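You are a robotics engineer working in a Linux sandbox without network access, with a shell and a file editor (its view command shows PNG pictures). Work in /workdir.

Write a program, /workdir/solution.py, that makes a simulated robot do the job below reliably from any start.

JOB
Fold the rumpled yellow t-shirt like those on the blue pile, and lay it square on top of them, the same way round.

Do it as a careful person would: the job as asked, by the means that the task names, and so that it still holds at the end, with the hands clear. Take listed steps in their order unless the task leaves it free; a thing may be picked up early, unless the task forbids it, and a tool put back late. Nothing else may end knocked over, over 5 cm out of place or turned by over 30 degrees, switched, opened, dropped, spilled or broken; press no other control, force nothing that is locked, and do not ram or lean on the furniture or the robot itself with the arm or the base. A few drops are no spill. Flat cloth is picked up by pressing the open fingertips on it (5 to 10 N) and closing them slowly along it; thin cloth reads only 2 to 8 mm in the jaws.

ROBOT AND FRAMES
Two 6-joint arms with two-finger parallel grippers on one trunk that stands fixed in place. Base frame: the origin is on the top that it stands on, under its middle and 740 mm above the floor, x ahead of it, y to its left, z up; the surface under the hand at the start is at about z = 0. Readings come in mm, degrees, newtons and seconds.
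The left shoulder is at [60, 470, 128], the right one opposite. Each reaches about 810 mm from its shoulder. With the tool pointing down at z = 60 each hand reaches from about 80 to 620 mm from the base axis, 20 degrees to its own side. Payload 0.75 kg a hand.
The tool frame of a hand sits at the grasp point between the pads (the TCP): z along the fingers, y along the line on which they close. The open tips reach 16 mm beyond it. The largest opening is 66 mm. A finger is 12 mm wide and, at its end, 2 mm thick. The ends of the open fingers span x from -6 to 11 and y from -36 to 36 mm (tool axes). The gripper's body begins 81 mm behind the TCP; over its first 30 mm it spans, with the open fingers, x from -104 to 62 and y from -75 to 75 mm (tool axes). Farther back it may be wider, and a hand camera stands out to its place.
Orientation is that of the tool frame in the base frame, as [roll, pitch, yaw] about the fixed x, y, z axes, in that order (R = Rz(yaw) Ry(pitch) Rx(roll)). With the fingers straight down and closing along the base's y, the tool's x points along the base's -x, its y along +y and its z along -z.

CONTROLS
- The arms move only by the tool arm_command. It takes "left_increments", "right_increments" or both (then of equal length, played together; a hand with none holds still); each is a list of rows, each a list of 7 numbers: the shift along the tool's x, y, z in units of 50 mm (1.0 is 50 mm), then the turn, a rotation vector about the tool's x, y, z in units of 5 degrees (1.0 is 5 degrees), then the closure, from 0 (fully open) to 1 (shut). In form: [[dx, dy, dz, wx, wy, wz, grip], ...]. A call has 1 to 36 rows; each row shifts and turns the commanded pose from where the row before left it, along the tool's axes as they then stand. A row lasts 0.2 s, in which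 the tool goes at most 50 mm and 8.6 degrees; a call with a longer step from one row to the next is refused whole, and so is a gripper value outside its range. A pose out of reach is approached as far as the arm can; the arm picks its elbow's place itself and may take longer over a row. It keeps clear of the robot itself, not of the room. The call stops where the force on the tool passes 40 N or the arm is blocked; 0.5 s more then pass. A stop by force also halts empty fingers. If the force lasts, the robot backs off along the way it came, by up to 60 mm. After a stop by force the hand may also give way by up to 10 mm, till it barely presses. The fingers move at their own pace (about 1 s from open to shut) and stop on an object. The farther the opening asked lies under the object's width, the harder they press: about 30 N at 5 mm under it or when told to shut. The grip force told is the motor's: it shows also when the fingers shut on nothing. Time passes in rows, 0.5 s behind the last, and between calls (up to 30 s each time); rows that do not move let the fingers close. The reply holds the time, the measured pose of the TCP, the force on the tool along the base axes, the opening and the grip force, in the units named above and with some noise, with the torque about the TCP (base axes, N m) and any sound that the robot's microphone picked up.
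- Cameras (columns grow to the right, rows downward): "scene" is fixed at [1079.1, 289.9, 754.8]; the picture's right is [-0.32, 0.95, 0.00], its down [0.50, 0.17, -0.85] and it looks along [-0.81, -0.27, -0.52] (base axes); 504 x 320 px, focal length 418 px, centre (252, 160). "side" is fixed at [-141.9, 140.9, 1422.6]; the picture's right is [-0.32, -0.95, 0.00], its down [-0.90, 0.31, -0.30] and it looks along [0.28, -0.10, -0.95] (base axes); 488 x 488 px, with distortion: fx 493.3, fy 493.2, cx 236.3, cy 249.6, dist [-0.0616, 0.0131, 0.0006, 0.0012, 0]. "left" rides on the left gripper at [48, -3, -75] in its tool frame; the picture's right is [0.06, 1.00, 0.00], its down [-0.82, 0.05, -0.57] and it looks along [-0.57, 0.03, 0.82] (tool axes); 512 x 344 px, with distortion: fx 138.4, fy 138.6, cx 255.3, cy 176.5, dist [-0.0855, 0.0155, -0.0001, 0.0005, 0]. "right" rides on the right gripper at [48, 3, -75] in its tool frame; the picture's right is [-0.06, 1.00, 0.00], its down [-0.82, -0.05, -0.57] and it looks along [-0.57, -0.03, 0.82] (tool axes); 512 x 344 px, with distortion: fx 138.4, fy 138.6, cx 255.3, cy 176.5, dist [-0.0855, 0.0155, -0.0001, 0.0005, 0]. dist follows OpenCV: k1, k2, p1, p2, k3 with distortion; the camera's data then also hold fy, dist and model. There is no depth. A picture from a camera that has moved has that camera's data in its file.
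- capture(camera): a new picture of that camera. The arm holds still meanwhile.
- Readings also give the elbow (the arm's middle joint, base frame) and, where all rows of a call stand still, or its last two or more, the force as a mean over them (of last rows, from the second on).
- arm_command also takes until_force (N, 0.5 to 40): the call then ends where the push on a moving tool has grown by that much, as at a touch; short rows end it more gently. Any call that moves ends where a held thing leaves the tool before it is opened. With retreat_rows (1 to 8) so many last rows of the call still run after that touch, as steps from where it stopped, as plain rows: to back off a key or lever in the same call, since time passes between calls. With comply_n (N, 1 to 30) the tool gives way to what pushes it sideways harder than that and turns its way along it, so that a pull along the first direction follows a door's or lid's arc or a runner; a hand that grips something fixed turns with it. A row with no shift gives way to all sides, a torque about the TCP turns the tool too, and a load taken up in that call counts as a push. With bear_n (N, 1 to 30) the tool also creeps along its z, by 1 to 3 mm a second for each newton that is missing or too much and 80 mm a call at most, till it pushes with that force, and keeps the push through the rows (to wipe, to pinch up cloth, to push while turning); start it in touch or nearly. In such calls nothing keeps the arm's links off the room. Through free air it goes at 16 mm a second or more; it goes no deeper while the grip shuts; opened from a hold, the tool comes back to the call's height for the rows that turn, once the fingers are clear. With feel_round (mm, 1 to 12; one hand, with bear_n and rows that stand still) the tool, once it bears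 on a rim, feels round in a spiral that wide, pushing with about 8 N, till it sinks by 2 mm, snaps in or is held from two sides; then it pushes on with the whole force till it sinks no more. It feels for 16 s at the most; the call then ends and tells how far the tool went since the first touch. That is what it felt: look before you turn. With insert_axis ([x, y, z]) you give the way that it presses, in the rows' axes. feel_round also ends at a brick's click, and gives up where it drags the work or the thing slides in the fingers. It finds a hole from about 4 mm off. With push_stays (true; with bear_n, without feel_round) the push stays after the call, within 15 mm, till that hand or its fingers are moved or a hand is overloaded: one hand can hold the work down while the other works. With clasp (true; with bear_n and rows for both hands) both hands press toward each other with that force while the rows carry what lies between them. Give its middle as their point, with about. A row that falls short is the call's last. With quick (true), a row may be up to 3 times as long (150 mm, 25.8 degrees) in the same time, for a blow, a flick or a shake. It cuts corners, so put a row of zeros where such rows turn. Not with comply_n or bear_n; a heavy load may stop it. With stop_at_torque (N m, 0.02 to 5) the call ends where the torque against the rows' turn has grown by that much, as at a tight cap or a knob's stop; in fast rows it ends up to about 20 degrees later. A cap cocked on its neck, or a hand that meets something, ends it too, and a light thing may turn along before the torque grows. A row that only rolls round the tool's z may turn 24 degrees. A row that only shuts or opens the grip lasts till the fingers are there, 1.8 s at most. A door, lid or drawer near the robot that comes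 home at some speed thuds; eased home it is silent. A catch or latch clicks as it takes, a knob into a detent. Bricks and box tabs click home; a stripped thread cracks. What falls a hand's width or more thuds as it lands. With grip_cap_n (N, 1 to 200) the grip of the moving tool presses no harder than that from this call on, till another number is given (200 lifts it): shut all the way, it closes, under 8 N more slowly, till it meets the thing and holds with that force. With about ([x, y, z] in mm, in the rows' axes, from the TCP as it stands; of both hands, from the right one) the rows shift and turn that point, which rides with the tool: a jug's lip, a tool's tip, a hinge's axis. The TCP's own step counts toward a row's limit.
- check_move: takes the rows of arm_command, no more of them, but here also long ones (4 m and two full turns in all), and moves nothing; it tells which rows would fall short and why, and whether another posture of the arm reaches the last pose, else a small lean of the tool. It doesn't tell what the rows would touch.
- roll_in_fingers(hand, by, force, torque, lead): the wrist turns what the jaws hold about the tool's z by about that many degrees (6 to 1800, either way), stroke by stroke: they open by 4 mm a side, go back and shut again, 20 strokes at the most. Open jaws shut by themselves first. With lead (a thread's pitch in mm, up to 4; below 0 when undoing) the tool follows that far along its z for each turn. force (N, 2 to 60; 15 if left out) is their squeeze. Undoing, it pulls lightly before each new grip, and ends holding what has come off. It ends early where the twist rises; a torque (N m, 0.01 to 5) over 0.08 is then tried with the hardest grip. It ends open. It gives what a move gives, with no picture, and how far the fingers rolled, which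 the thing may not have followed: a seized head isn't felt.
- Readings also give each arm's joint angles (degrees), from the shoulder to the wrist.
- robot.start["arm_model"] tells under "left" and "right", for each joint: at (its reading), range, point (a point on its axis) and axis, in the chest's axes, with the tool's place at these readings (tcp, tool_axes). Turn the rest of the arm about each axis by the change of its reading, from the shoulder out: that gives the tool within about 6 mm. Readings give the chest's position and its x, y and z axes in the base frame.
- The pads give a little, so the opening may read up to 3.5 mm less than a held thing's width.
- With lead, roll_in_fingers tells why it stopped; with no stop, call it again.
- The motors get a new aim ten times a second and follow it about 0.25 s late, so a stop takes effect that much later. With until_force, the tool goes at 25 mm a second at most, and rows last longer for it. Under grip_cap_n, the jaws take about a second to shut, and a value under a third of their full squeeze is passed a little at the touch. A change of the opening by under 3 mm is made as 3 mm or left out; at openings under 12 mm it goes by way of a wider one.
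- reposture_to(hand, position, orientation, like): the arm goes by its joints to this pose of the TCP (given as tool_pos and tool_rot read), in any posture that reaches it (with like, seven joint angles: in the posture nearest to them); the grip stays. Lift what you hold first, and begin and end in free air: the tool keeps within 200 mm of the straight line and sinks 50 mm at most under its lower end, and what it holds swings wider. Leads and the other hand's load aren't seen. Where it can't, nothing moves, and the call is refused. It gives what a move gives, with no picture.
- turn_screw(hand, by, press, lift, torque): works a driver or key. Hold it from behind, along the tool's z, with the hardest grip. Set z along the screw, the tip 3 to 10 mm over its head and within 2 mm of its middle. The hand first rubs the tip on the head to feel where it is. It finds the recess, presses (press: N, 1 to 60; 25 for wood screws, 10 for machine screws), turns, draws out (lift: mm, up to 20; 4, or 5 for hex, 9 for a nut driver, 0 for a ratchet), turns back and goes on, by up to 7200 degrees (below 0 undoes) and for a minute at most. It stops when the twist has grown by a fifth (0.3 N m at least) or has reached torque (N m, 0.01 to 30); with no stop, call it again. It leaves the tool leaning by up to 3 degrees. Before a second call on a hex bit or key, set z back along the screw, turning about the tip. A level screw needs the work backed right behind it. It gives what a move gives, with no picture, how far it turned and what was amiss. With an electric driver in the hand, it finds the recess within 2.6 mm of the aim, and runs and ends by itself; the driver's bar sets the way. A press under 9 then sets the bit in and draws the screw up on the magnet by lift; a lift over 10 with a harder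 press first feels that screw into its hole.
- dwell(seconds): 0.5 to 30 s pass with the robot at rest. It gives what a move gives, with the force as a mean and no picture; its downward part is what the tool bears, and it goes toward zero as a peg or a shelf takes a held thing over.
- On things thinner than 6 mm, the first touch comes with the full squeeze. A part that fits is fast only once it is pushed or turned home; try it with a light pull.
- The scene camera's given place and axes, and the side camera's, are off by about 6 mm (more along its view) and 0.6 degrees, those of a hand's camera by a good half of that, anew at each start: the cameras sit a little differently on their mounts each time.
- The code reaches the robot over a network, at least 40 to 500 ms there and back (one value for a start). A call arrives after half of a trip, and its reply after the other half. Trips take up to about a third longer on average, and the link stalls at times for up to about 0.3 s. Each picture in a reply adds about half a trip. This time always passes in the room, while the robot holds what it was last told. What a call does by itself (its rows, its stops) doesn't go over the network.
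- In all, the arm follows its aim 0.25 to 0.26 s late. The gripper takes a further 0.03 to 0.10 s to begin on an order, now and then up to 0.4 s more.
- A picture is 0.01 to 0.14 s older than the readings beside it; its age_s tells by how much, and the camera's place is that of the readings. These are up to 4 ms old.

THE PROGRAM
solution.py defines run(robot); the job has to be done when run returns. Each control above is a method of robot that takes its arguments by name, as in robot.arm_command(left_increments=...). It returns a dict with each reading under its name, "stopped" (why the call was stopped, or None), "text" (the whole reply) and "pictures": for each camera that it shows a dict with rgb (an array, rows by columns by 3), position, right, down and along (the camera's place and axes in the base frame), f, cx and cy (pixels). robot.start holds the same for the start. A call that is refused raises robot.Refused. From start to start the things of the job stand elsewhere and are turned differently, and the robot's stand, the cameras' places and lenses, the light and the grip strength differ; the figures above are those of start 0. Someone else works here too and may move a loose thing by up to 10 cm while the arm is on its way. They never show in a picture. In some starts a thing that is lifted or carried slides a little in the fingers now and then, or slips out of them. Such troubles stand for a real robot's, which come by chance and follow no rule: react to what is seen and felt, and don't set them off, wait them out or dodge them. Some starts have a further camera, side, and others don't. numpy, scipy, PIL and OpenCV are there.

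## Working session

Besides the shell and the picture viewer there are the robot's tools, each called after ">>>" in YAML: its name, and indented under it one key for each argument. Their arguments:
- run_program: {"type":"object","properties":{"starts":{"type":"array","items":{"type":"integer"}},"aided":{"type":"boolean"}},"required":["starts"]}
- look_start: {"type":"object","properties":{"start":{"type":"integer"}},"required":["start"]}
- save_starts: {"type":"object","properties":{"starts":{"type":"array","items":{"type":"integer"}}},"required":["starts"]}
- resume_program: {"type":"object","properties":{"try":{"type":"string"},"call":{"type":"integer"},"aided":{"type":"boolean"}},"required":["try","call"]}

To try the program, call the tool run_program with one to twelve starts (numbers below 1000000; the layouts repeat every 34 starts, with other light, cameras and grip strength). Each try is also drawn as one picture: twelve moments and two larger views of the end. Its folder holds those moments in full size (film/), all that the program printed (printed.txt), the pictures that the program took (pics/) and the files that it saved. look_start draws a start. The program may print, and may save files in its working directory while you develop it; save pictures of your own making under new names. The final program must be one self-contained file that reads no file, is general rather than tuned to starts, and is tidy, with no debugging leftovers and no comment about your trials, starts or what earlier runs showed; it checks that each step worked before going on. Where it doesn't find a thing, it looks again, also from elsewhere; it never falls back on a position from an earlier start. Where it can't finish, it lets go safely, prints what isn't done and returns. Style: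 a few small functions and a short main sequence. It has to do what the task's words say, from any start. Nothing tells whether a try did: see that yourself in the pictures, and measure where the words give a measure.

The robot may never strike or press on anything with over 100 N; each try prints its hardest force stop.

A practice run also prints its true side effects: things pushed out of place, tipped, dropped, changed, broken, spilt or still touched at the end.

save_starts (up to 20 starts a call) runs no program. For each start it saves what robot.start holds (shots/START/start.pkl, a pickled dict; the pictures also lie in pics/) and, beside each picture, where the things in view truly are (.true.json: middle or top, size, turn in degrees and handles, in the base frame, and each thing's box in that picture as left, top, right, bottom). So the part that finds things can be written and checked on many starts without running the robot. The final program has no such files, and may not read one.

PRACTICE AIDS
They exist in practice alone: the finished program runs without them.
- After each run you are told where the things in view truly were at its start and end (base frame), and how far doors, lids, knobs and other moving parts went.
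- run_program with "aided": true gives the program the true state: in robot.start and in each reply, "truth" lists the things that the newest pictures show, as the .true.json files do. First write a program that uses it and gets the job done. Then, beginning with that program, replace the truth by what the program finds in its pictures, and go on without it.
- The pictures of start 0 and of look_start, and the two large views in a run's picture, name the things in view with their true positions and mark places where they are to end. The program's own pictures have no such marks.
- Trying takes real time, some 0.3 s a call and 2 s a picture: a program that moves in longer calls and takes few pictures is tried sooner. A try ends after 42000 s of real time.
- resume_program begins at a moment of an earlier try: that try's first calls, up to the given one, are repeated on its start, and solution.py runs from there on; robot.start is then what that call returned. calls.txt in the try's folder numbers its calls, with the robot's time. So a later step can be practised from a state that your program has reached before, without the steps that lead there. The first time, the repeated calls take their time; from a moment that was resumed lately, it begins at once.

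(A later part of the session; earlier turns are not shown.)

```bash
cd /workdir; cat dev/p3_room.py dev/p4_grip.py
```

```text
HALF_SHIRT = np.array([(0, 157), (259, 160), (245, 205), (330, 255), (388, 132), (423, 51), (406, 0)], float)
SHIRT = np.vstack([HALF_SHIRT, HALF_SHIRT[-2::-1] * [1, -1]])
CORNERS = np.array([(1, 1), (1, -1), (-1, -1), (-1, 1)], float)
PILE, PILE_TOP = CORNERS * [106, 88], 41.0
PARK = {h: at((260, 480 * SIDE[h]), 250, 0, gap=OPENING) for h in HANDS}


def view_pose(hand, target, height):
    """A pose from which the hand's camera has the target in the middle of its free view."""
    yaw = azimuth(hand, target)
    for pitch in range(0, 60, 3):
        xy = np.asarray(target) - direction(yaw) * (height * np.tan(np.radians(pitch)) - 45)
        axis = np.append(direction(yaw) * np.sin(np.radians(pitch)), -np.cos(np.radians(pitch)))
        if reachable(hand, np.append(xy, height), axis) and radius(hand, xy) < 730 - height:
            break
    return at(xy, height, yaw, pitch, gap=OPENING)


def look(arms, camera, z):
    return View(arms.picture(camera), camera, z)


def look_at(arms, target, height, z):
    """Looks at a place with the nearer hand, the other one parked."""
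    hand = min(HANDS, key=lambda h: radius(h, target))
    arms.move({**PARK, hand: view_pose(hand, target, height)})
    return look(arms, hand, z)


def table_in(views):
    """The cells that most views show as table top, or as cloth lying on it."""
    votes = 0
    for view in views:
        covered = grown(opened(view.yellow | view.blue, 8), 30)
        votes += view.sharpness * np.where(covered, 0.3, view.votes(cv2.blur(view.light, (5, 5)) > 0.82))
    return blob(opened(blob(votes > 0), 70))


def pile_in(view, near, collar=None):
    """The pile's mask and frame, heading to its collar: the print's red flag is nearer to that than its green."""
    colours = view.blue | view.red | view.green | (view.yellow if collar is not None else False)
    top = blob(colours & (view.sharpness > 0) & (distance(near) < 240))
    red, green = (GRID[colour & grown(top, -5)] for colour in (view.red, view.green))
    if collar is None and min(len(red), len(green)) > 30:
        collar = heading(red.mean(0) - green.mean(0))
    if top.sum() * CELL ** 2 < 28000 or collar is None:
        return top, None
    return top, box(top, collar)[0]


def refine(view, seen, mask, point, slack=60):
    """How far from where a mask has it a close view shows the part round a point."""
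    votes = view.votes(seen) * (distance(point) < 110)
    if not (votes > 0).any():
        raise Trouble("the cloth is not where it was seen")
    return -least_clash(votes, np.where(mask, 1, -1), slack)[0]


class Room:
    """What is known of the table, and where on it the pile lies."""

    def __init__(self, arms):
        self.arms, self.pile = arms, None
        self.cameras = [c for c in ("side", "scene") if c in arms.robot.start["pictures"]]
        self.cameras = ["side", "scene"] if RESUMED else self.cameras  # dev
        views = [look(arms, c, 0) for c in self.cameras]
        for poses in ({h: at((300, 380 * SIDE[h]), 380, 0, 8, gap=OPENING) for h in HANDS},
                      {h: view_pose(h, (280, 130 * SIDE[h]), 380) for h in HANDS}):
            arms.move(poses)
            views += [look(arms, h, 0) for h in HANDS]
        self.table = table_in(views)
        blue = blob((sum(v.sharpness * v.votes(v.blue) for v in views) > 0) & self.table)
        if not blue.any():
            raise Trouble("the blue pile was not found")
        self.find_pile(GRID[blue].mean(0))

    def find_pile(self, near):
        """Measures the pile from above, and then from close by."""
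        collar = self.pile.angle if self.pile else None
        for height in (270, 330, 270):
            top, pile = pile_in(look_at(self.arms, near, height, PILE_TOP), near, collar)
            if pile and np.linalg.norm(pile.origin - near) < 45:
                view = look_at(self.arms, pile.origin, 145, PILE_TOP)
                seen = pile_in(view, pile.origin, pile.angle)[0]
                self.pile = Frame(pile.origin - least_clash(view.votes(seen) * grown(top, 50), np.where(top, 1, -1), 30)[0], pile.angle)
                log("pile", pile.origin.round(), self.pile.origin.round(), round(pile.angle), TRUTH.get("pile", {}).get("centre"), TRUTH.get("pile", {}).get("yaw"))  # dev
                return self.pile
            near = GRID[top].mean(0) if top.any() else near
        raise Trouble("the blue pile could not be measured")

    def crowding(self, points):
        """Squared millimetres by which points come too near the table's edge, the pile or the robot."""
        free = depth(self.table & ~painted(self.pile(PILE * 1.08)) & (distance((0, 0)) > 45))
        cells = np.moveaxis(to_cell(points)[..., ::-1], -1, 0)
        return np.maximum(20 - ndimage.map_coordinates(free, cells, order=0, mode="nearest"), 0) ** 2

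    def cost(self, frame, shape, effort):
        shape = np.asarray(shape, float)
        body = [shape.mean(0) + size * (p + share * (q - p) - shape.mean(0))
                for p, q in zip(shape, np.roll(shape, 1, 0)) for share in (0, 0.25, 0.5, 0.75) for size in (1, 0.6)]
        return 50 * self.crowding(np.array([frame(p) for p in body])).mean(0) + effort(frame)

    def plan(self, angles, shape, effort):
        """The frame that keeps a shape on free table and asks the least effort of the arms."""
        origins = GRID[::5, ::5].reshape(-1, 2)
        origins = origins[(origins[:, 0] > 0) & (origins[:, 0] < 600) & (np.abs(origins[:, 1]) < 420)]
        costs = np.array([self.cost(Frame(origins, a), shape, effort) + 2 * (a - np.mean(angles)) ** 2 for a in angles])
        turn, place = np.unravel_index(costs.argmin(), costs.shape)
        log("plan", origins[place], angles[turn], round(costs.min()))  # dev
        return Frame(origins[place], angles[turn])

    def find_shirt(self, z=3.0):
        """The shirt's mask, and whether its print shows; the hands look where the fixed cameras can't."""
        self.arms.move(PARK)
        around = grown(self.table, 50)
        votes, unseen, red = np.zeros(around.shape, np.float32), np.ones(around.shape, bool), np.zeros(around.shape, bool)
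        places = [(280, 150), (280, -150), (150, 280), (150, -280)]
        view, cameras = look(self.arms, self.cameras[0], z), self.cameras[1:]
        for _ in range(7):
            new = view.votes(view.yellow) * around
            shift = least_clash(new, votes, 45)[0] if ((new > 0) & (votes > 0)).sum() > 800 else (0, 0)
            votes = np.where(votes != 0, votes, moved(new, shift))
            red |= moved(view.red & (view.sharpness > 0), shift) > 0
            picture = merge_picture(view, shift, votes, _)  # dev
            shirt = blob(votes > 0)
            hidden = opened(grown(shirt, 15) & ~shirt & (votes == 0) & unseen & around, 4)
            found = shirt.sum() * CELL ** 2 > 12000
            if found and hidden.sum() < 70:
                break
            if cameras:
                view = look(self.arms, cameras.pop(), z)
            elif found or places:
                target = GRID[hidden][np.argsort(GRID[hidden][:, 1])[hidden.sum() // 2]] if found else places.pop(0)
                view = look_at(self.arms, target, 330, z)
                unseen &= (view.sharpness < 0.15) & (distance(target) > 60)
        if not found:
            raise Trouble("the yellow shirt was not found")
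        LAST[:] = [picture, shirt]  # dev
        return shirt, (opened(red, 3) & shirt).sum() > 40


def strain(hand, points, limit):
    """Squared millimetres by which points lie outside a hand's easy reach."""
    reach = radius(hand, points)
    cramped = np.maximum(200 - reach, 0) + np.maximum(115 - np.linalg.norm(points, axis=-1), 0)
    return np.maximum(reach - limit, 0) ** 2 + 9 * cramped ** 2 + np.maximum(30 - points[..., 0], 0) ** 2 + 1e-3 * (reach - 450) ** 2


def strains(*pairs):
    """The effort of taking the pairs (first, second, limit) with left and right hand, and the other way round."""
    return [sum(strain(one, first, limit) + strain(OTHER[one], second, limit) for first, second, limit in pairs) for one in HANDS]


def share_out(*pairs):
    """The hands for the first and the second points of the pairs."""
    return HANDS if np.argmin(strains(*pairs)) == 0 else HANDS[::-1]


def grip_pose(hand, point, closing, z=0.0):
    """The least turned and leant pose that sets both fingertips level at a point."""
    base = azimuth(hand, point)
    wanted = wrap(closing - 90 - base, 180)
    options = [(abs(wanted) * (1 - share) + 0.5 * pitch, base + wanted * share, pitch)
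               for share in np.linspace(0, 1, 10) for pitch in range(0, 50, 2)]
    for _, yaw, pitch in sorted(options):
        axis = np.append(direction(yaw) * np.sin(np.radians(pitch)), -np.cos(np.radians(pitch)))
        if reachable(hand, np.append(point + 6 * direction(base), z + 12), axis):
            return at(point, z, yaw, pitch)
    raise Trouble("a part of the shirt lies out of reach")


def leaning(pose, toward, angle):
    """The pose with its fingers leant toward a heading."""
    return pose + np.r_[0, 0, 0, 0, angle * direction(toward - pose[3]), 0]


def backed(hand, pose, back, ahead=0.0, gap=OPENING):
    """The pose drawn back along its fingers and moved toward where its camera looks."""
    turn = attitude(hand, pose)
    return np.r_[pose[:3] - turn.apply([ahead, 0, back]), pose[3:6], gap]


def sight(arms, mask, poses, z):
    """Corrects grip poses by what each hand's camera sees from just above them."""
    shifts = {h: np.zeros(2) for h in poses}
    for _ in range(3):
        aimed = {h: poses[h] + np.r_[shifts[h], np.zeros(5)] for h in poses}
        arms.move({h: backed(h, aimed[h], 105, 40) for h in poses})
        before = dict(shifts)
        for h in poses:
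            view = look(arms, h, z)
            shifts[h] = shifts[h] + refine(view, view.yellow, moved(mask, shifts[h]) > 0, aimed[h][:2])
            show_sight(view, mask, shifts[h], poses[h])  # dev
        if all(np.linalg.norm(shifts[h] - before[h]) < 30 for h in poses):
            break
    log("sight", shifts)  # dev
    return {h: poses[h] + np.r_[shifts[h], np.zeros(5)] for h in poses}


def close_on(arms, poses, gap, press=7):
    """Presses the open fingertips on the cloth and closes them along it."""
    arms.move({h: backed(h, poses[h], 45, gap=gap) for h in poses}, {**{h: backed(h, poses[h], 2, gap=gap) for h in poses}, "speed": 70})
    arms.move({**{h: arms.shifted(h) for h in poses}, "rows": 2}, {h: arms.shifted(h, gap=0) for h in poses}, bear_n=press)
    log("closed", {h: arms.gap(h) for h in poses})  # dev


def pinch(arms, mask, poses, gap=50, least=0.8):
    """Pinches the shirt at each hand's pose; a hand that misses looks and tries again, farther in."""
    inside = GRID[mask]
    for _ in range(3):
        close_on(arms, sight(arms, mask, poses, 3 + max(p[2] for p in poses.values())), gap)
        missed = [h for h in poses if arms.gap(h) < least]
        if not missed:
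            return
        release(arms, missed)
        poses = {h: poses[h] + np.r_[10 * inward(inside, poses[h][:2]), np.zeros(5)] for h in missed}
    raise Trouble("the shirt could not be pinched")


def carry(arms, *steps, speed=220):
    """Moves with the shirt in the shut hands, and checks that it has stayed there."""
    hands = [h for h in HANDS if arms.way[h][6] == 0]
    if not arms.move(*steps, speed=speed) or any(arms.gap(h) < 0.6 for h in hands):
        raise Trouble("the shirt slipped or caught")


def release(arms, hands, gap=40):
    arms.move({h: arms.shifted(h, gap=gap) for h in hands}, {h: arms.shifted(h, dz=35, gap=gap) for h in hands},
              {h: backed(h, arms.shifted(h, dz=60), 70, gap=gap) for h in hands})


def inward(inside, point):
    return unit(inside[np.linalg.norm(inside - point, axis=1) < 55].mean(0) - point)


def extreme(mask, toward, near=(0, 0), within=np.inf):
    """The outline's farthest point along a heading."""
    points = outline(mask)
    return points[np.argmax(points @ direction(toward) - 3 * np.maximum(np.linalg.norm(points - near, axis=1) - within, 0))]


def corner_pose(hand, mask, corner, z=0.0):
    """The pose for a pinch just inside a corner of the outline."""
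    way = inward(GRID[mask], corner)
    return grip_pose(hand, corner + 20 * way, heading(way), z)
```

```bash
cd /workdir; cat dev/p5_spread.py dev/p6_fold.py
```

```text
def pick_up(arms, room, shirt):
    """Takes the rumpled shirt by the part that sticks out most; gives the hand that has it."""
    middle = GRID[shirt].mean(0)
    view = look_at(arms, middle, 280, 10)
    shirt = blob(view.yellow & (view.sharpness > 0) & grown(shirt, 90))
    if not shirt.any():
        raise Trouble("the shirt is no longer where it was seen")
    points = outline(shirt)
    spread = np.linalg.norm(points - GRID[shirt].mean(0), axis=1)
    cut = ~grown(view.sharpness > 0, -15)[tuple(np.round(to_cell(points)).astype(int).T[::-1])]
    trouble = np.sqrt(np.minimum(*(strain(h, points, 580) for h in HANDS)) + 9 * room.crowding(points)) + 200 * cut
    corner = points[np.argmax(spread - trouble)]
    hand = min(HANDS, key=lambda h: strain(h, corner, 580))
    on_pile = (np.abs(room.pile.local(corner)) < PILE[0] + 10).all()
    arms.move({OTHER[hand]: PARK[OTHER[hand]]})
    pinch(arms, shirt, {hand: corner_pose(hand, shirt, corner, PILE_TOP * on_pile)})
    return hand


def take_lowest(arms, room, holder, length):
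    """Hangs the shirt from one hand, trails it on the table and pinches its end with the other."""
    taker, low = OTHER[holder], 180
    run = np.sqrt(length ** 2 - low ** 2) + 30
    lane = room.plan(90 * SIDE[holder] + np.arange(-45, 46, 15), CORNERS * [150, 90] + [130, 0],
                     lambda f: strain(holder, f(0, 0), 540) + strain(holder, f(run, 0), 540) + strain(taker, f(0, 0), 480) + strain(taker, f(120, 0), 600))
    yaw = azimuth(holder, lane.origin)
    carry(arms, {holder: arms.shifted(holder, dz=150)}, {holder: at(lane.origin, 590, yaw), taker: PARK[taker]}, {"rows": 2},
          {holder: at(lane(run, 0), low, (yaw + azimuth(holder, lane(run, 0))) / 2), taker: view_pose(taker, lane(0, 0), 300), "speed": 190})
    for height in (300, 170):
        view = look(arms, taker, 3)
        tail = blob(view.yellow & (view.sharpness > 0) & grown(room.table, 50))
        if not tail.any():
            raise Trouble("the shirt's end was not seen")
        end = extreme(tail, lane.angle + 180)
        if height > 200:
            arms.move({taker: view_pose(taker, end, 170)})
    pinch(arms, tail, {taker: corner_pose(taker, tail, end)})
    return np.linalg.norm(arms.way["left"][:3] - arms.way["right"][:3])


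def lay(arms, goals, away, path):
    """Hangs the shirt from both hands, draws it along a path of (distance from the goals, height) and lets go."""
    middle = (goals["left"] + goals["right"]) / 2
    turn = wrap(heading(goals["left"] - goals["right"]) - heading(arms.way["left"] - arms.way["right"]))
    yaws = {h: azimuth(h, goals[h]) + np.clip(wrap(arms.way[h][3] + turn - azimuth(h, goals[h])), -90, 90) for h in HANDS}

    def poses(out, z, share=1.0):
        while True:
            step = {h: at(middle + (goals[h] - middle) * share + direction(away) * out, z, yaws[h]) for h in HANDS}
            if out <= 0 or all(np.linalg.norm(step[h][:3] - SHOULDER[h]) < 745 for h in HANDS):
                return step
            out -= 10

    carry(arms, {h: arms.shifted(h, dz=max(0, 110 - arms.way[h][2])) for h in HANDS}, poses(path[0][0] / 2, path[0][1], 0.93))
    carry(arms, poses(*path[0]), {"rows": 2}, *({**poses(*p), "speed": 200} for p in path[1:]))
    release(arms, HANDS)


def lay_diagonal(arms, room, span):
    """Lays the shirt out from two opposite corners; gives its mask and two corners of one side."""
    ends = {h: (0, SIDE[h] * span / 2) for h in HANDS}
    line = room.plan(np.arange(-30, 31, 10), [*ends.values(), (-230, -130), (-230, 130)],
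                     lambda f: sum(strain(h, f(ends[h]), 520) + strain(h, f(-230, ends[h][1]), 560)
                                   + strain(h, f(-210, -SIDE[h] * 130), 620) for h in HANDS))
    lay(arms, {h: line(ends[h]) for h in HANDS}, line.angle + 180, [(230, 420), (220, 340), (-60, 190), (0, 25)])
    shirt = room.find_shirt()[0]
    free = extreme(shirt, line.angle + 180)
    side = np.sign(line.local(free)[1])
    held = extreme(shirt, line.angle + 70 * side, line(0, side * span / 2), 50)
    show_shirt("diag", [free, held])  # dev
    return shirt, (free, held)


def open_up(arms, room, shirt):
    """From any heap to a shirt that lies with two corners of one side free."""
    holder, length = pick_up(arms, room, shirt), 440
    for _ in range(4):
        span = take_lowest(arms, room, holder, length)
        log("span", span)  # dev
        if span > 430 and length > 440:
            break
        release(arms, [holder], OPENING)
        holder, length = OTHER[holder], 500
    return lay_diagonal(arms, room, min(1.02 * span, 470))


HEM_GRIP, CUFF_GRIP = np.array([18.0, 149.0]), np.array([292.0, 220.0])
STRIP_GRIP, HEM_TRAVEL, SPINE = 76.0, 345.0, 205.0
SIDE_SPAN = 300.0


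def folding_effort(frame):
    """How hard it is for the arms to fold a shirt that lies in this frame."""
    sides = sum(np.minimum(*strains((frame(HEM_GRIP * [1, s]), frame(CUFF_GRIP * [1, s]), 600))) for s in (1, -1))
    hem = np.minimum(*strains(*((frame(u, STRIP_GRIP), frame(u, -STRIP_GRIP), limit) for u, limit in ((16, 640), (16 + HEM_TRAVEL, 710)))))
    return sides + hem + np.minimum(*strains((frame(SPINE, 82), frame(SPINE, -82), 560)))


def folding_place(room):
    """Where to lay the shirt flat: with the collar away from the pile, so that the folded shirt is not in its way."""
    return room.plan(-90 * np.sign(room.pile.origin[1]) + np.arange(-20, 21, 5), SHIRT, folding_effort)


def change_hands(arms, room):
    """Sets the two held corners down where both hands reach them, and takes each with the other hand."""
    ends = [(0, SIDE_SPAN / 2), (0, -SIDE_SPAN / 2)]
    line = room.plan(90 * np.sign(room.pile.origin[1]) + np.arange(-20, 21, 10), [*ends, (-240, -170), (-240, 170)],
                     lambda f: sum(strain(h, f(end), 580) for h in HANDS for end in ends))
    near_first = sorted(ends, key=lambda end: line(end)[0])
    order = sorted(HANDS, key=lambda h: -radius(h, line(-150, 0)))
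    ends = dict(zip(order, near_first))
    lay(arms, {h: line(ends[h]) for h in HANDS}, line.angle + 180, [(160, 520), (190, 200), (0, 25)])
    shirt = room.find_shirt()[0]
    corners = {OTHER[h]: extreme(shirt, line.angle + 35 * np.sign(ends[h][1]), line(ends[h]), 45) for h in HANDS}
    show_shirt("cross", corners.values())  # dev
    pinch(arms, shirt, {h: corner_pose(h, shirt, corners[h]) for h in HANDS})


def lay_side(arms, room, shirt, corners, known):
    """Lifts the shirt by two corners of one side (if known: hem, then sleeve) and draws it flat toward the robot."""
    place = folding_place(room)
    collar = np.sign(place.angle)
    wanted = HANDS if collar < 0 else HANDS[::-1]
    hands = share_out((*corners, 600))
    if known and all(radius(h, c) < 670 for h, c in zip(wanted, corners)):
        hands = wanted
    pinch(arms, shirt, {h: corner_pose(h, shirt, c) for h, c in zip(hands, corners)})
    if known and hands != wanted:
        change_hands(arms, room)
    line = Frame(place(166, 188 * collar), place.angle + 18 * collar) if known else Frame(place(200, 200 * collar), place.angle)
    goals = {h: line(along * SIDE_SPAN / 2, 0) for h, along in zip(wanted, (-1, 1))}
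    lay(arms, goals, line.angle - 90 * collar, [(450, 530), (470, 450), (150, 165), (0, 25)])


def fit_shirt(shirt):
    """The frame (at the hem, heading to the collar) of the flat shirt most like a mask, and how alike they are."""
    votes, middle = np.where(shirt, 1, -1), GRID[shirt].mean(0)

    def laid(angle):
        frame = Frame(middle - 220 * direction(angle), angle)
        model = painted(frame(SHIRT))
        shift = least_clash(np.float32(model), votes, 90)[0]
        frame = Frame(frame.origin + shift, angle)
        model = painted(frame(SHIRT))
        return (model & shirt).sum() / (model | shirt).sum(), angle, frame

    rough = max(laid(angle) for angle in range(0, 360, 12))[1]
    likeness, _, frame = max(laid(rough + turn) for turn in np.arange(-8, 8.1, 1))
    return frame, likeness


def side_corners(shirt, frame, side):
    """A side's hem corner and sleeve tip, and how far they lie from where a flat shirt has them."""
    places = frame(0, 157 * side), frame(330, 255 * side)
    corners = [extreme(shirt, frame.angle + side * turn, place, 110) for turn, place in zip((135, 70), places)]
    return corners, sum(np.linalg.norm(c - p) for c, p in zip(corners, places))


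def spread_out(arms, room):
    """Works on the shirt till it lies flat and face down at the folding place; gives its mask and frame."""
    while arms.reading["t"] < TIME_LIMIT:
        shirt, face_up = room.find_shirt()
        frame, likeness = fit_shirt(shirt)
        place = folding_place(room)
        excess = room.cost(frame, SHIRT, folding_effort) - room.cost(place, SHIRT, folding_effort)
        sides = {s: side_corners(shirt, frame, s) for s in (1, -1)}
        turns_down = np.sign(place.angle) * (-1 if face_up else 1)
        log("state", round(likeness, 3), "up" if face_up else "down", "excess", round(excess), "off wanted/other", round(sides[turns_down][1]), round(sides[-turns_down][1]), frame.origin.round(), wrap(frame.angle))  # dev
        show_shirt("state", sides[1][0] + sides[-1][0], frame(SHIRT), "%.2f %s %d %d" % (likeness, "up" if face_up else "down", sides[turns_down][1], sides[-turns_down][1]))  # dev
        placed = excess < 12000 and abs(wrap(frame.angle - place.angle)) < 35
        if placed and not face_up and likeness > 0.87 and max(off for _, off in sides.values()) < 90:
            return shirt, frame
        side = min(sides, key=lambda s: sides[s][1] + 70 * (s != turns_down) + np.sqrt(min(strains((*sides[s][0], 680)))))
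        if likeness > 0.64 and sides[side][1] < 190 and min(strains((*sides[side][0], 720))) < 2500:
            lay_side(arms, room, shirt, sides[side][0], True)
        else:
            lay_side(arms, room, *open_up(arms, room, shirt), False)
    raise Trouble("the shirt could not be laid flat in time")


def edge(mask, frame, u, side):
    """How far to one side the mask reaches at u."""
    points = frame.local(GRID[mask])
    across = side * points[np.abs(points[:, 0] - u) < 8, 1]
    if not len(across):
        raise Trouble("the shirt does not lie as expected")
    return np.percentile(across, 98)


def fold_side(arms, shirt, frame, side):
    """Folds one side with its sleeve in, with a hand at the hem and one at the cuff."""
    tip = frame.local(side_corners(shirt, frame, side)[0][1])[0]
    grips = [(u, edge(shirt, frame, u, side)) for u in (22, np.clip(tip - 42, 270, 310))]
    hands = share_out((*(frame(u, side * v) for u, v in grips), 600))
    pinch(arms, shirt, {h: grip_pose(h, frame(u, side * (v - 8)), frame.angle + 90) for h, (u, v) in zip(hands, grips)}, 36)
    travels = {h: frame(stretch, -side * (2 * (v - crease) - 52)) - frame.origin
               for h, (_, v), crease, stretch in zip(hands, grips, HEM_AND_SHOULDER_CREASE, (2, 6))}
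    start, steps = dict(arms.way), []
    for angle in np.radians([30, 60, 90, 120, 150, 180]):
        size = (1 - 0.1 * abs(np.sin(2 * angle))) / 2
        steps.append({h: at(start[h][:2] + travels[h] * (0.5 - size * np.cos(angle)),
                            max(16, 0.85 * size * np.linalg.norm(travels[h]) * np.sin(angle)), start[h][3]) for h in HANDS})
    carry(arms, *steps, speed=200)
    release(arms, HANDS, 36)


HEM_AND_SHOULDER_CREASE = (76, 87)


def fold_hem(arms, room, angle):
    """Folds the strip in two, carrying the hem by its corners to the shoulders."""
    strip = room.find_shirt(6)[0]
    middle, size = box(strip, angle)
    show_shirt("strip", [], middle(CORNERS * size / 2), "%d x %d" % tuple(size))  # dev
    log("strip", size.round(), middle.origin.round(), middle.angle)  # dev
    if not (370 < size[0] < 450 and 150 < size[1] < 225):
        raise Trouble("the sides did not stay folded")
    frame = Frame(middle(-size[0] / 2, 0), middle.angle)
    corners = [frame(18, s * (edge(strip, frame, 24, s) - 7)) for s in (1, -1)]
    travel = HEM_TRAVEL * frame.axes[0]
    hands = share_out((*corners, 640), (*(c + travel for c in corners), 710))
    toward = {h: frame.angle - 90 * s for h, s in zip(hands, (1, -1))}
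    pinch(arms, strip, {h: leaning(grip_pose(h, c, frame.angle + 90), toward[h], 6) for h, c in zip(hands, corners)}, 40, 1.8)
    start = dict(arms.way)
    carry(arms, *({h: leaning(at(start[h][:2] + share * travel, z, start[h][3]), toward[h], 10) for h in HANDS}
                  for share, z in ((0.07, 60), (0.27, 140), (0.5, 168), (0.73, 142), (0.92, 82), (1, 38))), speed=200)
    release(arms, HANDS, 36)
    return frame.angle


def fold(arms, room, shirt, frame):
    """Folds the flat shirt; gives the heading from the fold to the collar."""
    near = -np.sign(frame.axes[1, 0])
    for side in (near, -near):
        fold_side(arms, shirt, frame, side)
    return fold_hem(arms, room, frame.angle)
```

```bash
cd /workdir; cat dev/p7_stack.py dev/p8_main.py dev/resumed.py
```

```text
def slide_pile(arms, room, goal, lean):
    """Slides the pile sideways, with two fingertips against its lowest shirt, till it is level with the goal."""
    for _ in range(3):
        pile = room.pile
        way = pile.local(goal)[1]
        if abs(way) < 20:
            return
        push = Frame(pile.origin, pile.angle + 90 * np.sign(way))
        hand = min(HANDS, key=lambda h: radius(h, pile.origin))
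        yaw = azimuth(hand, pile.origin) + wrap(push.angle - azimuth(hand, pile.origin), 180)

        def behind(u, z):
            return {hand: leaning(at(push(u - 100, 0), z, yaw, gap=OPENING), push.angle, lean)}

        arms.move({**PARK, **behind(-40, 130)}, behind(-40, 45))
        arms.move(behind(-30, 10), speed=80)
        for u in np.linspace(0, abs(way), int(abs(way) / 100) + 2)[1:]:
            if not arms.move(behind(u, 10), speed=100):
                break
        arms.move(behind(u - 25, 20), behind(u - 40, 130))
        room.find_pile(push(abs(way), 0))
    raise Trouble("the pile could not be slid into place")


def laying_place(room):
    """The nearest place to the pile's side at which both hands can lay the shirt on it."""
    ways = np.arange(-340, 341, 10)
    places = Frame(room.pile(np.c_[0 * ways, ways]), room.pile.angle)
    effort = np.minimum(*strains(*((places(u, 82), places(u, -82), 690) for u in (-85, 120))))
    effort += sum(np.maximum(70 - np.linalg.norm(places(c), axis=1), 0) ** 2 for c in PILE)
    return places.origin[np.argmin(effort * 0.2 + np.abs(ways) + 300 * (ways != 0))]


def take_folded(arms, room, angle):
    """Grips all layers at both ends of the fold; gives the folded shirt's frame and size."""
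    for depth_in in (12, 16, 20):
        packet = room.find_shirt(14)[0]
        frame, size = box(packet, angle)
        show_shirt("packet", [], frame(CORNERS * size / 2), "%d x %d" % tuple(size))  # dev
        log("packet", size.round(), frame.origin.round(), frame.angle)  # dev
        if not (175 < size[0] < 265 and 150 < size[1] < 235):
            raise Trouble("the shirt did not stay folded")
        turn = wrap(room.pile.angle + 180 - frame.angle)
        hands = share_out((room.pile(0, -82), room.pile(0, 82), 600))
        poses = {}
        for hand, side in zip(hands, (1, -1)):
            point = frame(depth_in - size[0] / 2, side * np.clip(size[1] / 2 - 14, 76, 86))
            ahead = azimuth(hand, point) + wrap(frame.angle + 90 - azimuth(hand, point), 180)
            yaw = min(ahead + np.array([-180, 0, 180]), key=lambda y: max(abs(y - azimuth(hand, point)), abs(y + turn - azimuth(hand, room.pile.origin))))
            poses[hand] = leaning(leaning(at(point, 9, yaw), frame.angle - 90 * side, 17), frame.angle, 15)
        poses = sight(arms, packet, poses, 14)
        arms.move({h: backed(h, poses[h], 40, gap=48) for h in HANDS}, {**{h: backed(h, poses[h], 0, gap=48) for h in HANDS}, "speed": 70})
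        arms.move({**{h: arms.shifted(h) for h in HANDS}, "rows": 3}, bear_n=8)
        arms.move({**{h: arms.shifted(h, dz=-5, gap=0) for h in HANDS}, "rows": 3}, {"rows": 2})
        log("straddled", {h: arms.gap(h) for h in HANDS})  # dev
        if min(arms.gap(h) for h in HANDS) > 4.5:
            return Frame((poses["left"][:2] + poses["right"][:2]) / 2, frame.angle), size
        release(arms, HANDS)
    raise Trouble("the folded shirt could not be gripped")


def lay_on_pile(arms, room, grip, size):
    """Lifts the folded shirt by its fold and lays it on the pile, turned over so that the collar shows."""
    half = np.linalg.norm((arms.way["left"] - arms.way["right"])[:2]) / 2
    sides = {h: np.sign(grip.local(arms.way[h][:2])[1]) for h in HANDS}
    yaws = {h: arms.way[h][3] - grip.angle for h in HANDS}
    turn = wrap(room.pile.angle + 180 - grip.angle)

    def held(point, z, share):
        frame = Frame(point, grip.angle + share * turn)
        return {h: leaning(at(frame(0, sides[h] * half), z, frame.angle + yaws[h]), frame.angle - 90 * sides[h], 17) for h in HANDS}

    end = 24 - size[0] / 2
    lifted, over = grip(80, 0), room.pile(end + 200, 0)
    carry(arms, held(grip(20, 0), 80, 0), held(lifted, 180, 0), held(lifted, 285, 0), speed=170)
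    carry(arms, *(held(lifted + share * (over - lifted), 285, share) for share in np.linspace(0.1, 1, 10)), speed=150)
    snap(arms, "hang")  # dev
    carry(arms, *(held(room.pile(end + u, 0), z, 1) for u, z in ((205, 240), (120, 180), (45, 112), (0, 60))), speed=130)
    release(arms, HANDS, 36)


def lies_neatly(arms, room):
    """Whether the shirt lies on the pile with its front up, square and about as large."""
    view = look_at(arms, room.pile.origin, 300, 60)
    shirt = blob(view.yellow & (view.sharpness > 0) & (distance(room.pile.origin) < 330))
    if not shirt.any():
        return False
    frame, size = box(shirt, room.pile.angle)
    LAST[:] = [rgb_of(view), shirt]; img = rgb_of(view); draw(img, room.pile(PILE), (255, 0, 0)); draw(img, frame(CORNERS * size / 2), (0, 110, 0)); save("laid", img)  # dev
    log("laid", room.pile.local(frame.origin).round(), size.round(), round(frame.angle - room.pile.angle), TRUTH)  # dev
    offset = np.abs(room.pile.local(frame.origin)).max()
    return offset < 45 and np.abs(size - 2 * PILE[0]).max() < 50 and (view.red & shirt).sum() > 30


def stack(arms, room, angle):
    """Brings the pile within reach of both hands, lays the folded shirt on it and slides it back."""
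    home = room.find_pile(room.pile.origin).origin
    try:
        slide_pile(arms, room, laying_place(room), 8)
        lay_on_pile(arms, room, *take_folded(arms, room, angle))
        neat = lies_neatly(arms, room)
    finally:
        let_go(arms, room)
        slide_pile(arms, room, home, 30)
    if not neat:
        raise Trouble("the shirt does not lie neatly on the pile")


TIME_LIMIT = 900
TIME_LIMIT = 330  # dev


def let_go(arms, room):
    """Sets down what the hands still hold, on free table, and opens them."""
    shut = [h for h in HANDS if arms.way[h][6] < 20]
    holding = [h for h in shut if arms.gap(h) > 0.6]
    if len(holding) == 1 and arms.way[holding[0]][2] > 100:
        hand = holding[0]
        spot = room.plan([0], CORNERS * 120, lambda f: strain(hand, f.origin, 480) + strain(OTHER[hand], f.origin, 600)).origin
        arms.move({OTHER[hand]: PARK[OTHER[hand]], hand: at(spot, 480, azimuth(hand, spot))}, {hand: at(spot, 70, azimuth(hand, spot))})
    elif holding:
        arms.move({h: arms.shifted(h, dz=min(0, 70 - arms.way[h][2])) for h in holding})
    if shut:
        release(arms, shut, OPENING)


def run(robot):
    arms, room, problem = Arms(robot), None, "time ran out"
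    while arms.reading["t"] < TIME_LIMIT:
        try:
            room = room or Room(arms)
            shirt, frame = spread_out(arms, room)
            stack(arms, room, fold(arms, room, shirt, frame))
            problem = None
            break
        except (Trouble, robot.Refused) as trouble:
            problem = trouble
            log("TROUBLE", trouble)  # dev
            let_go(arms, room)
            if "neatly" in str(trouble) or "stay folded" in str(trouble): break  # dev
    arms.move(PARK)
    snap(arms, "end")  # dev
    print("Not done: %s." % problem if problem else "The shirt is folded and lies on the pile.")
RESUMED = True
```

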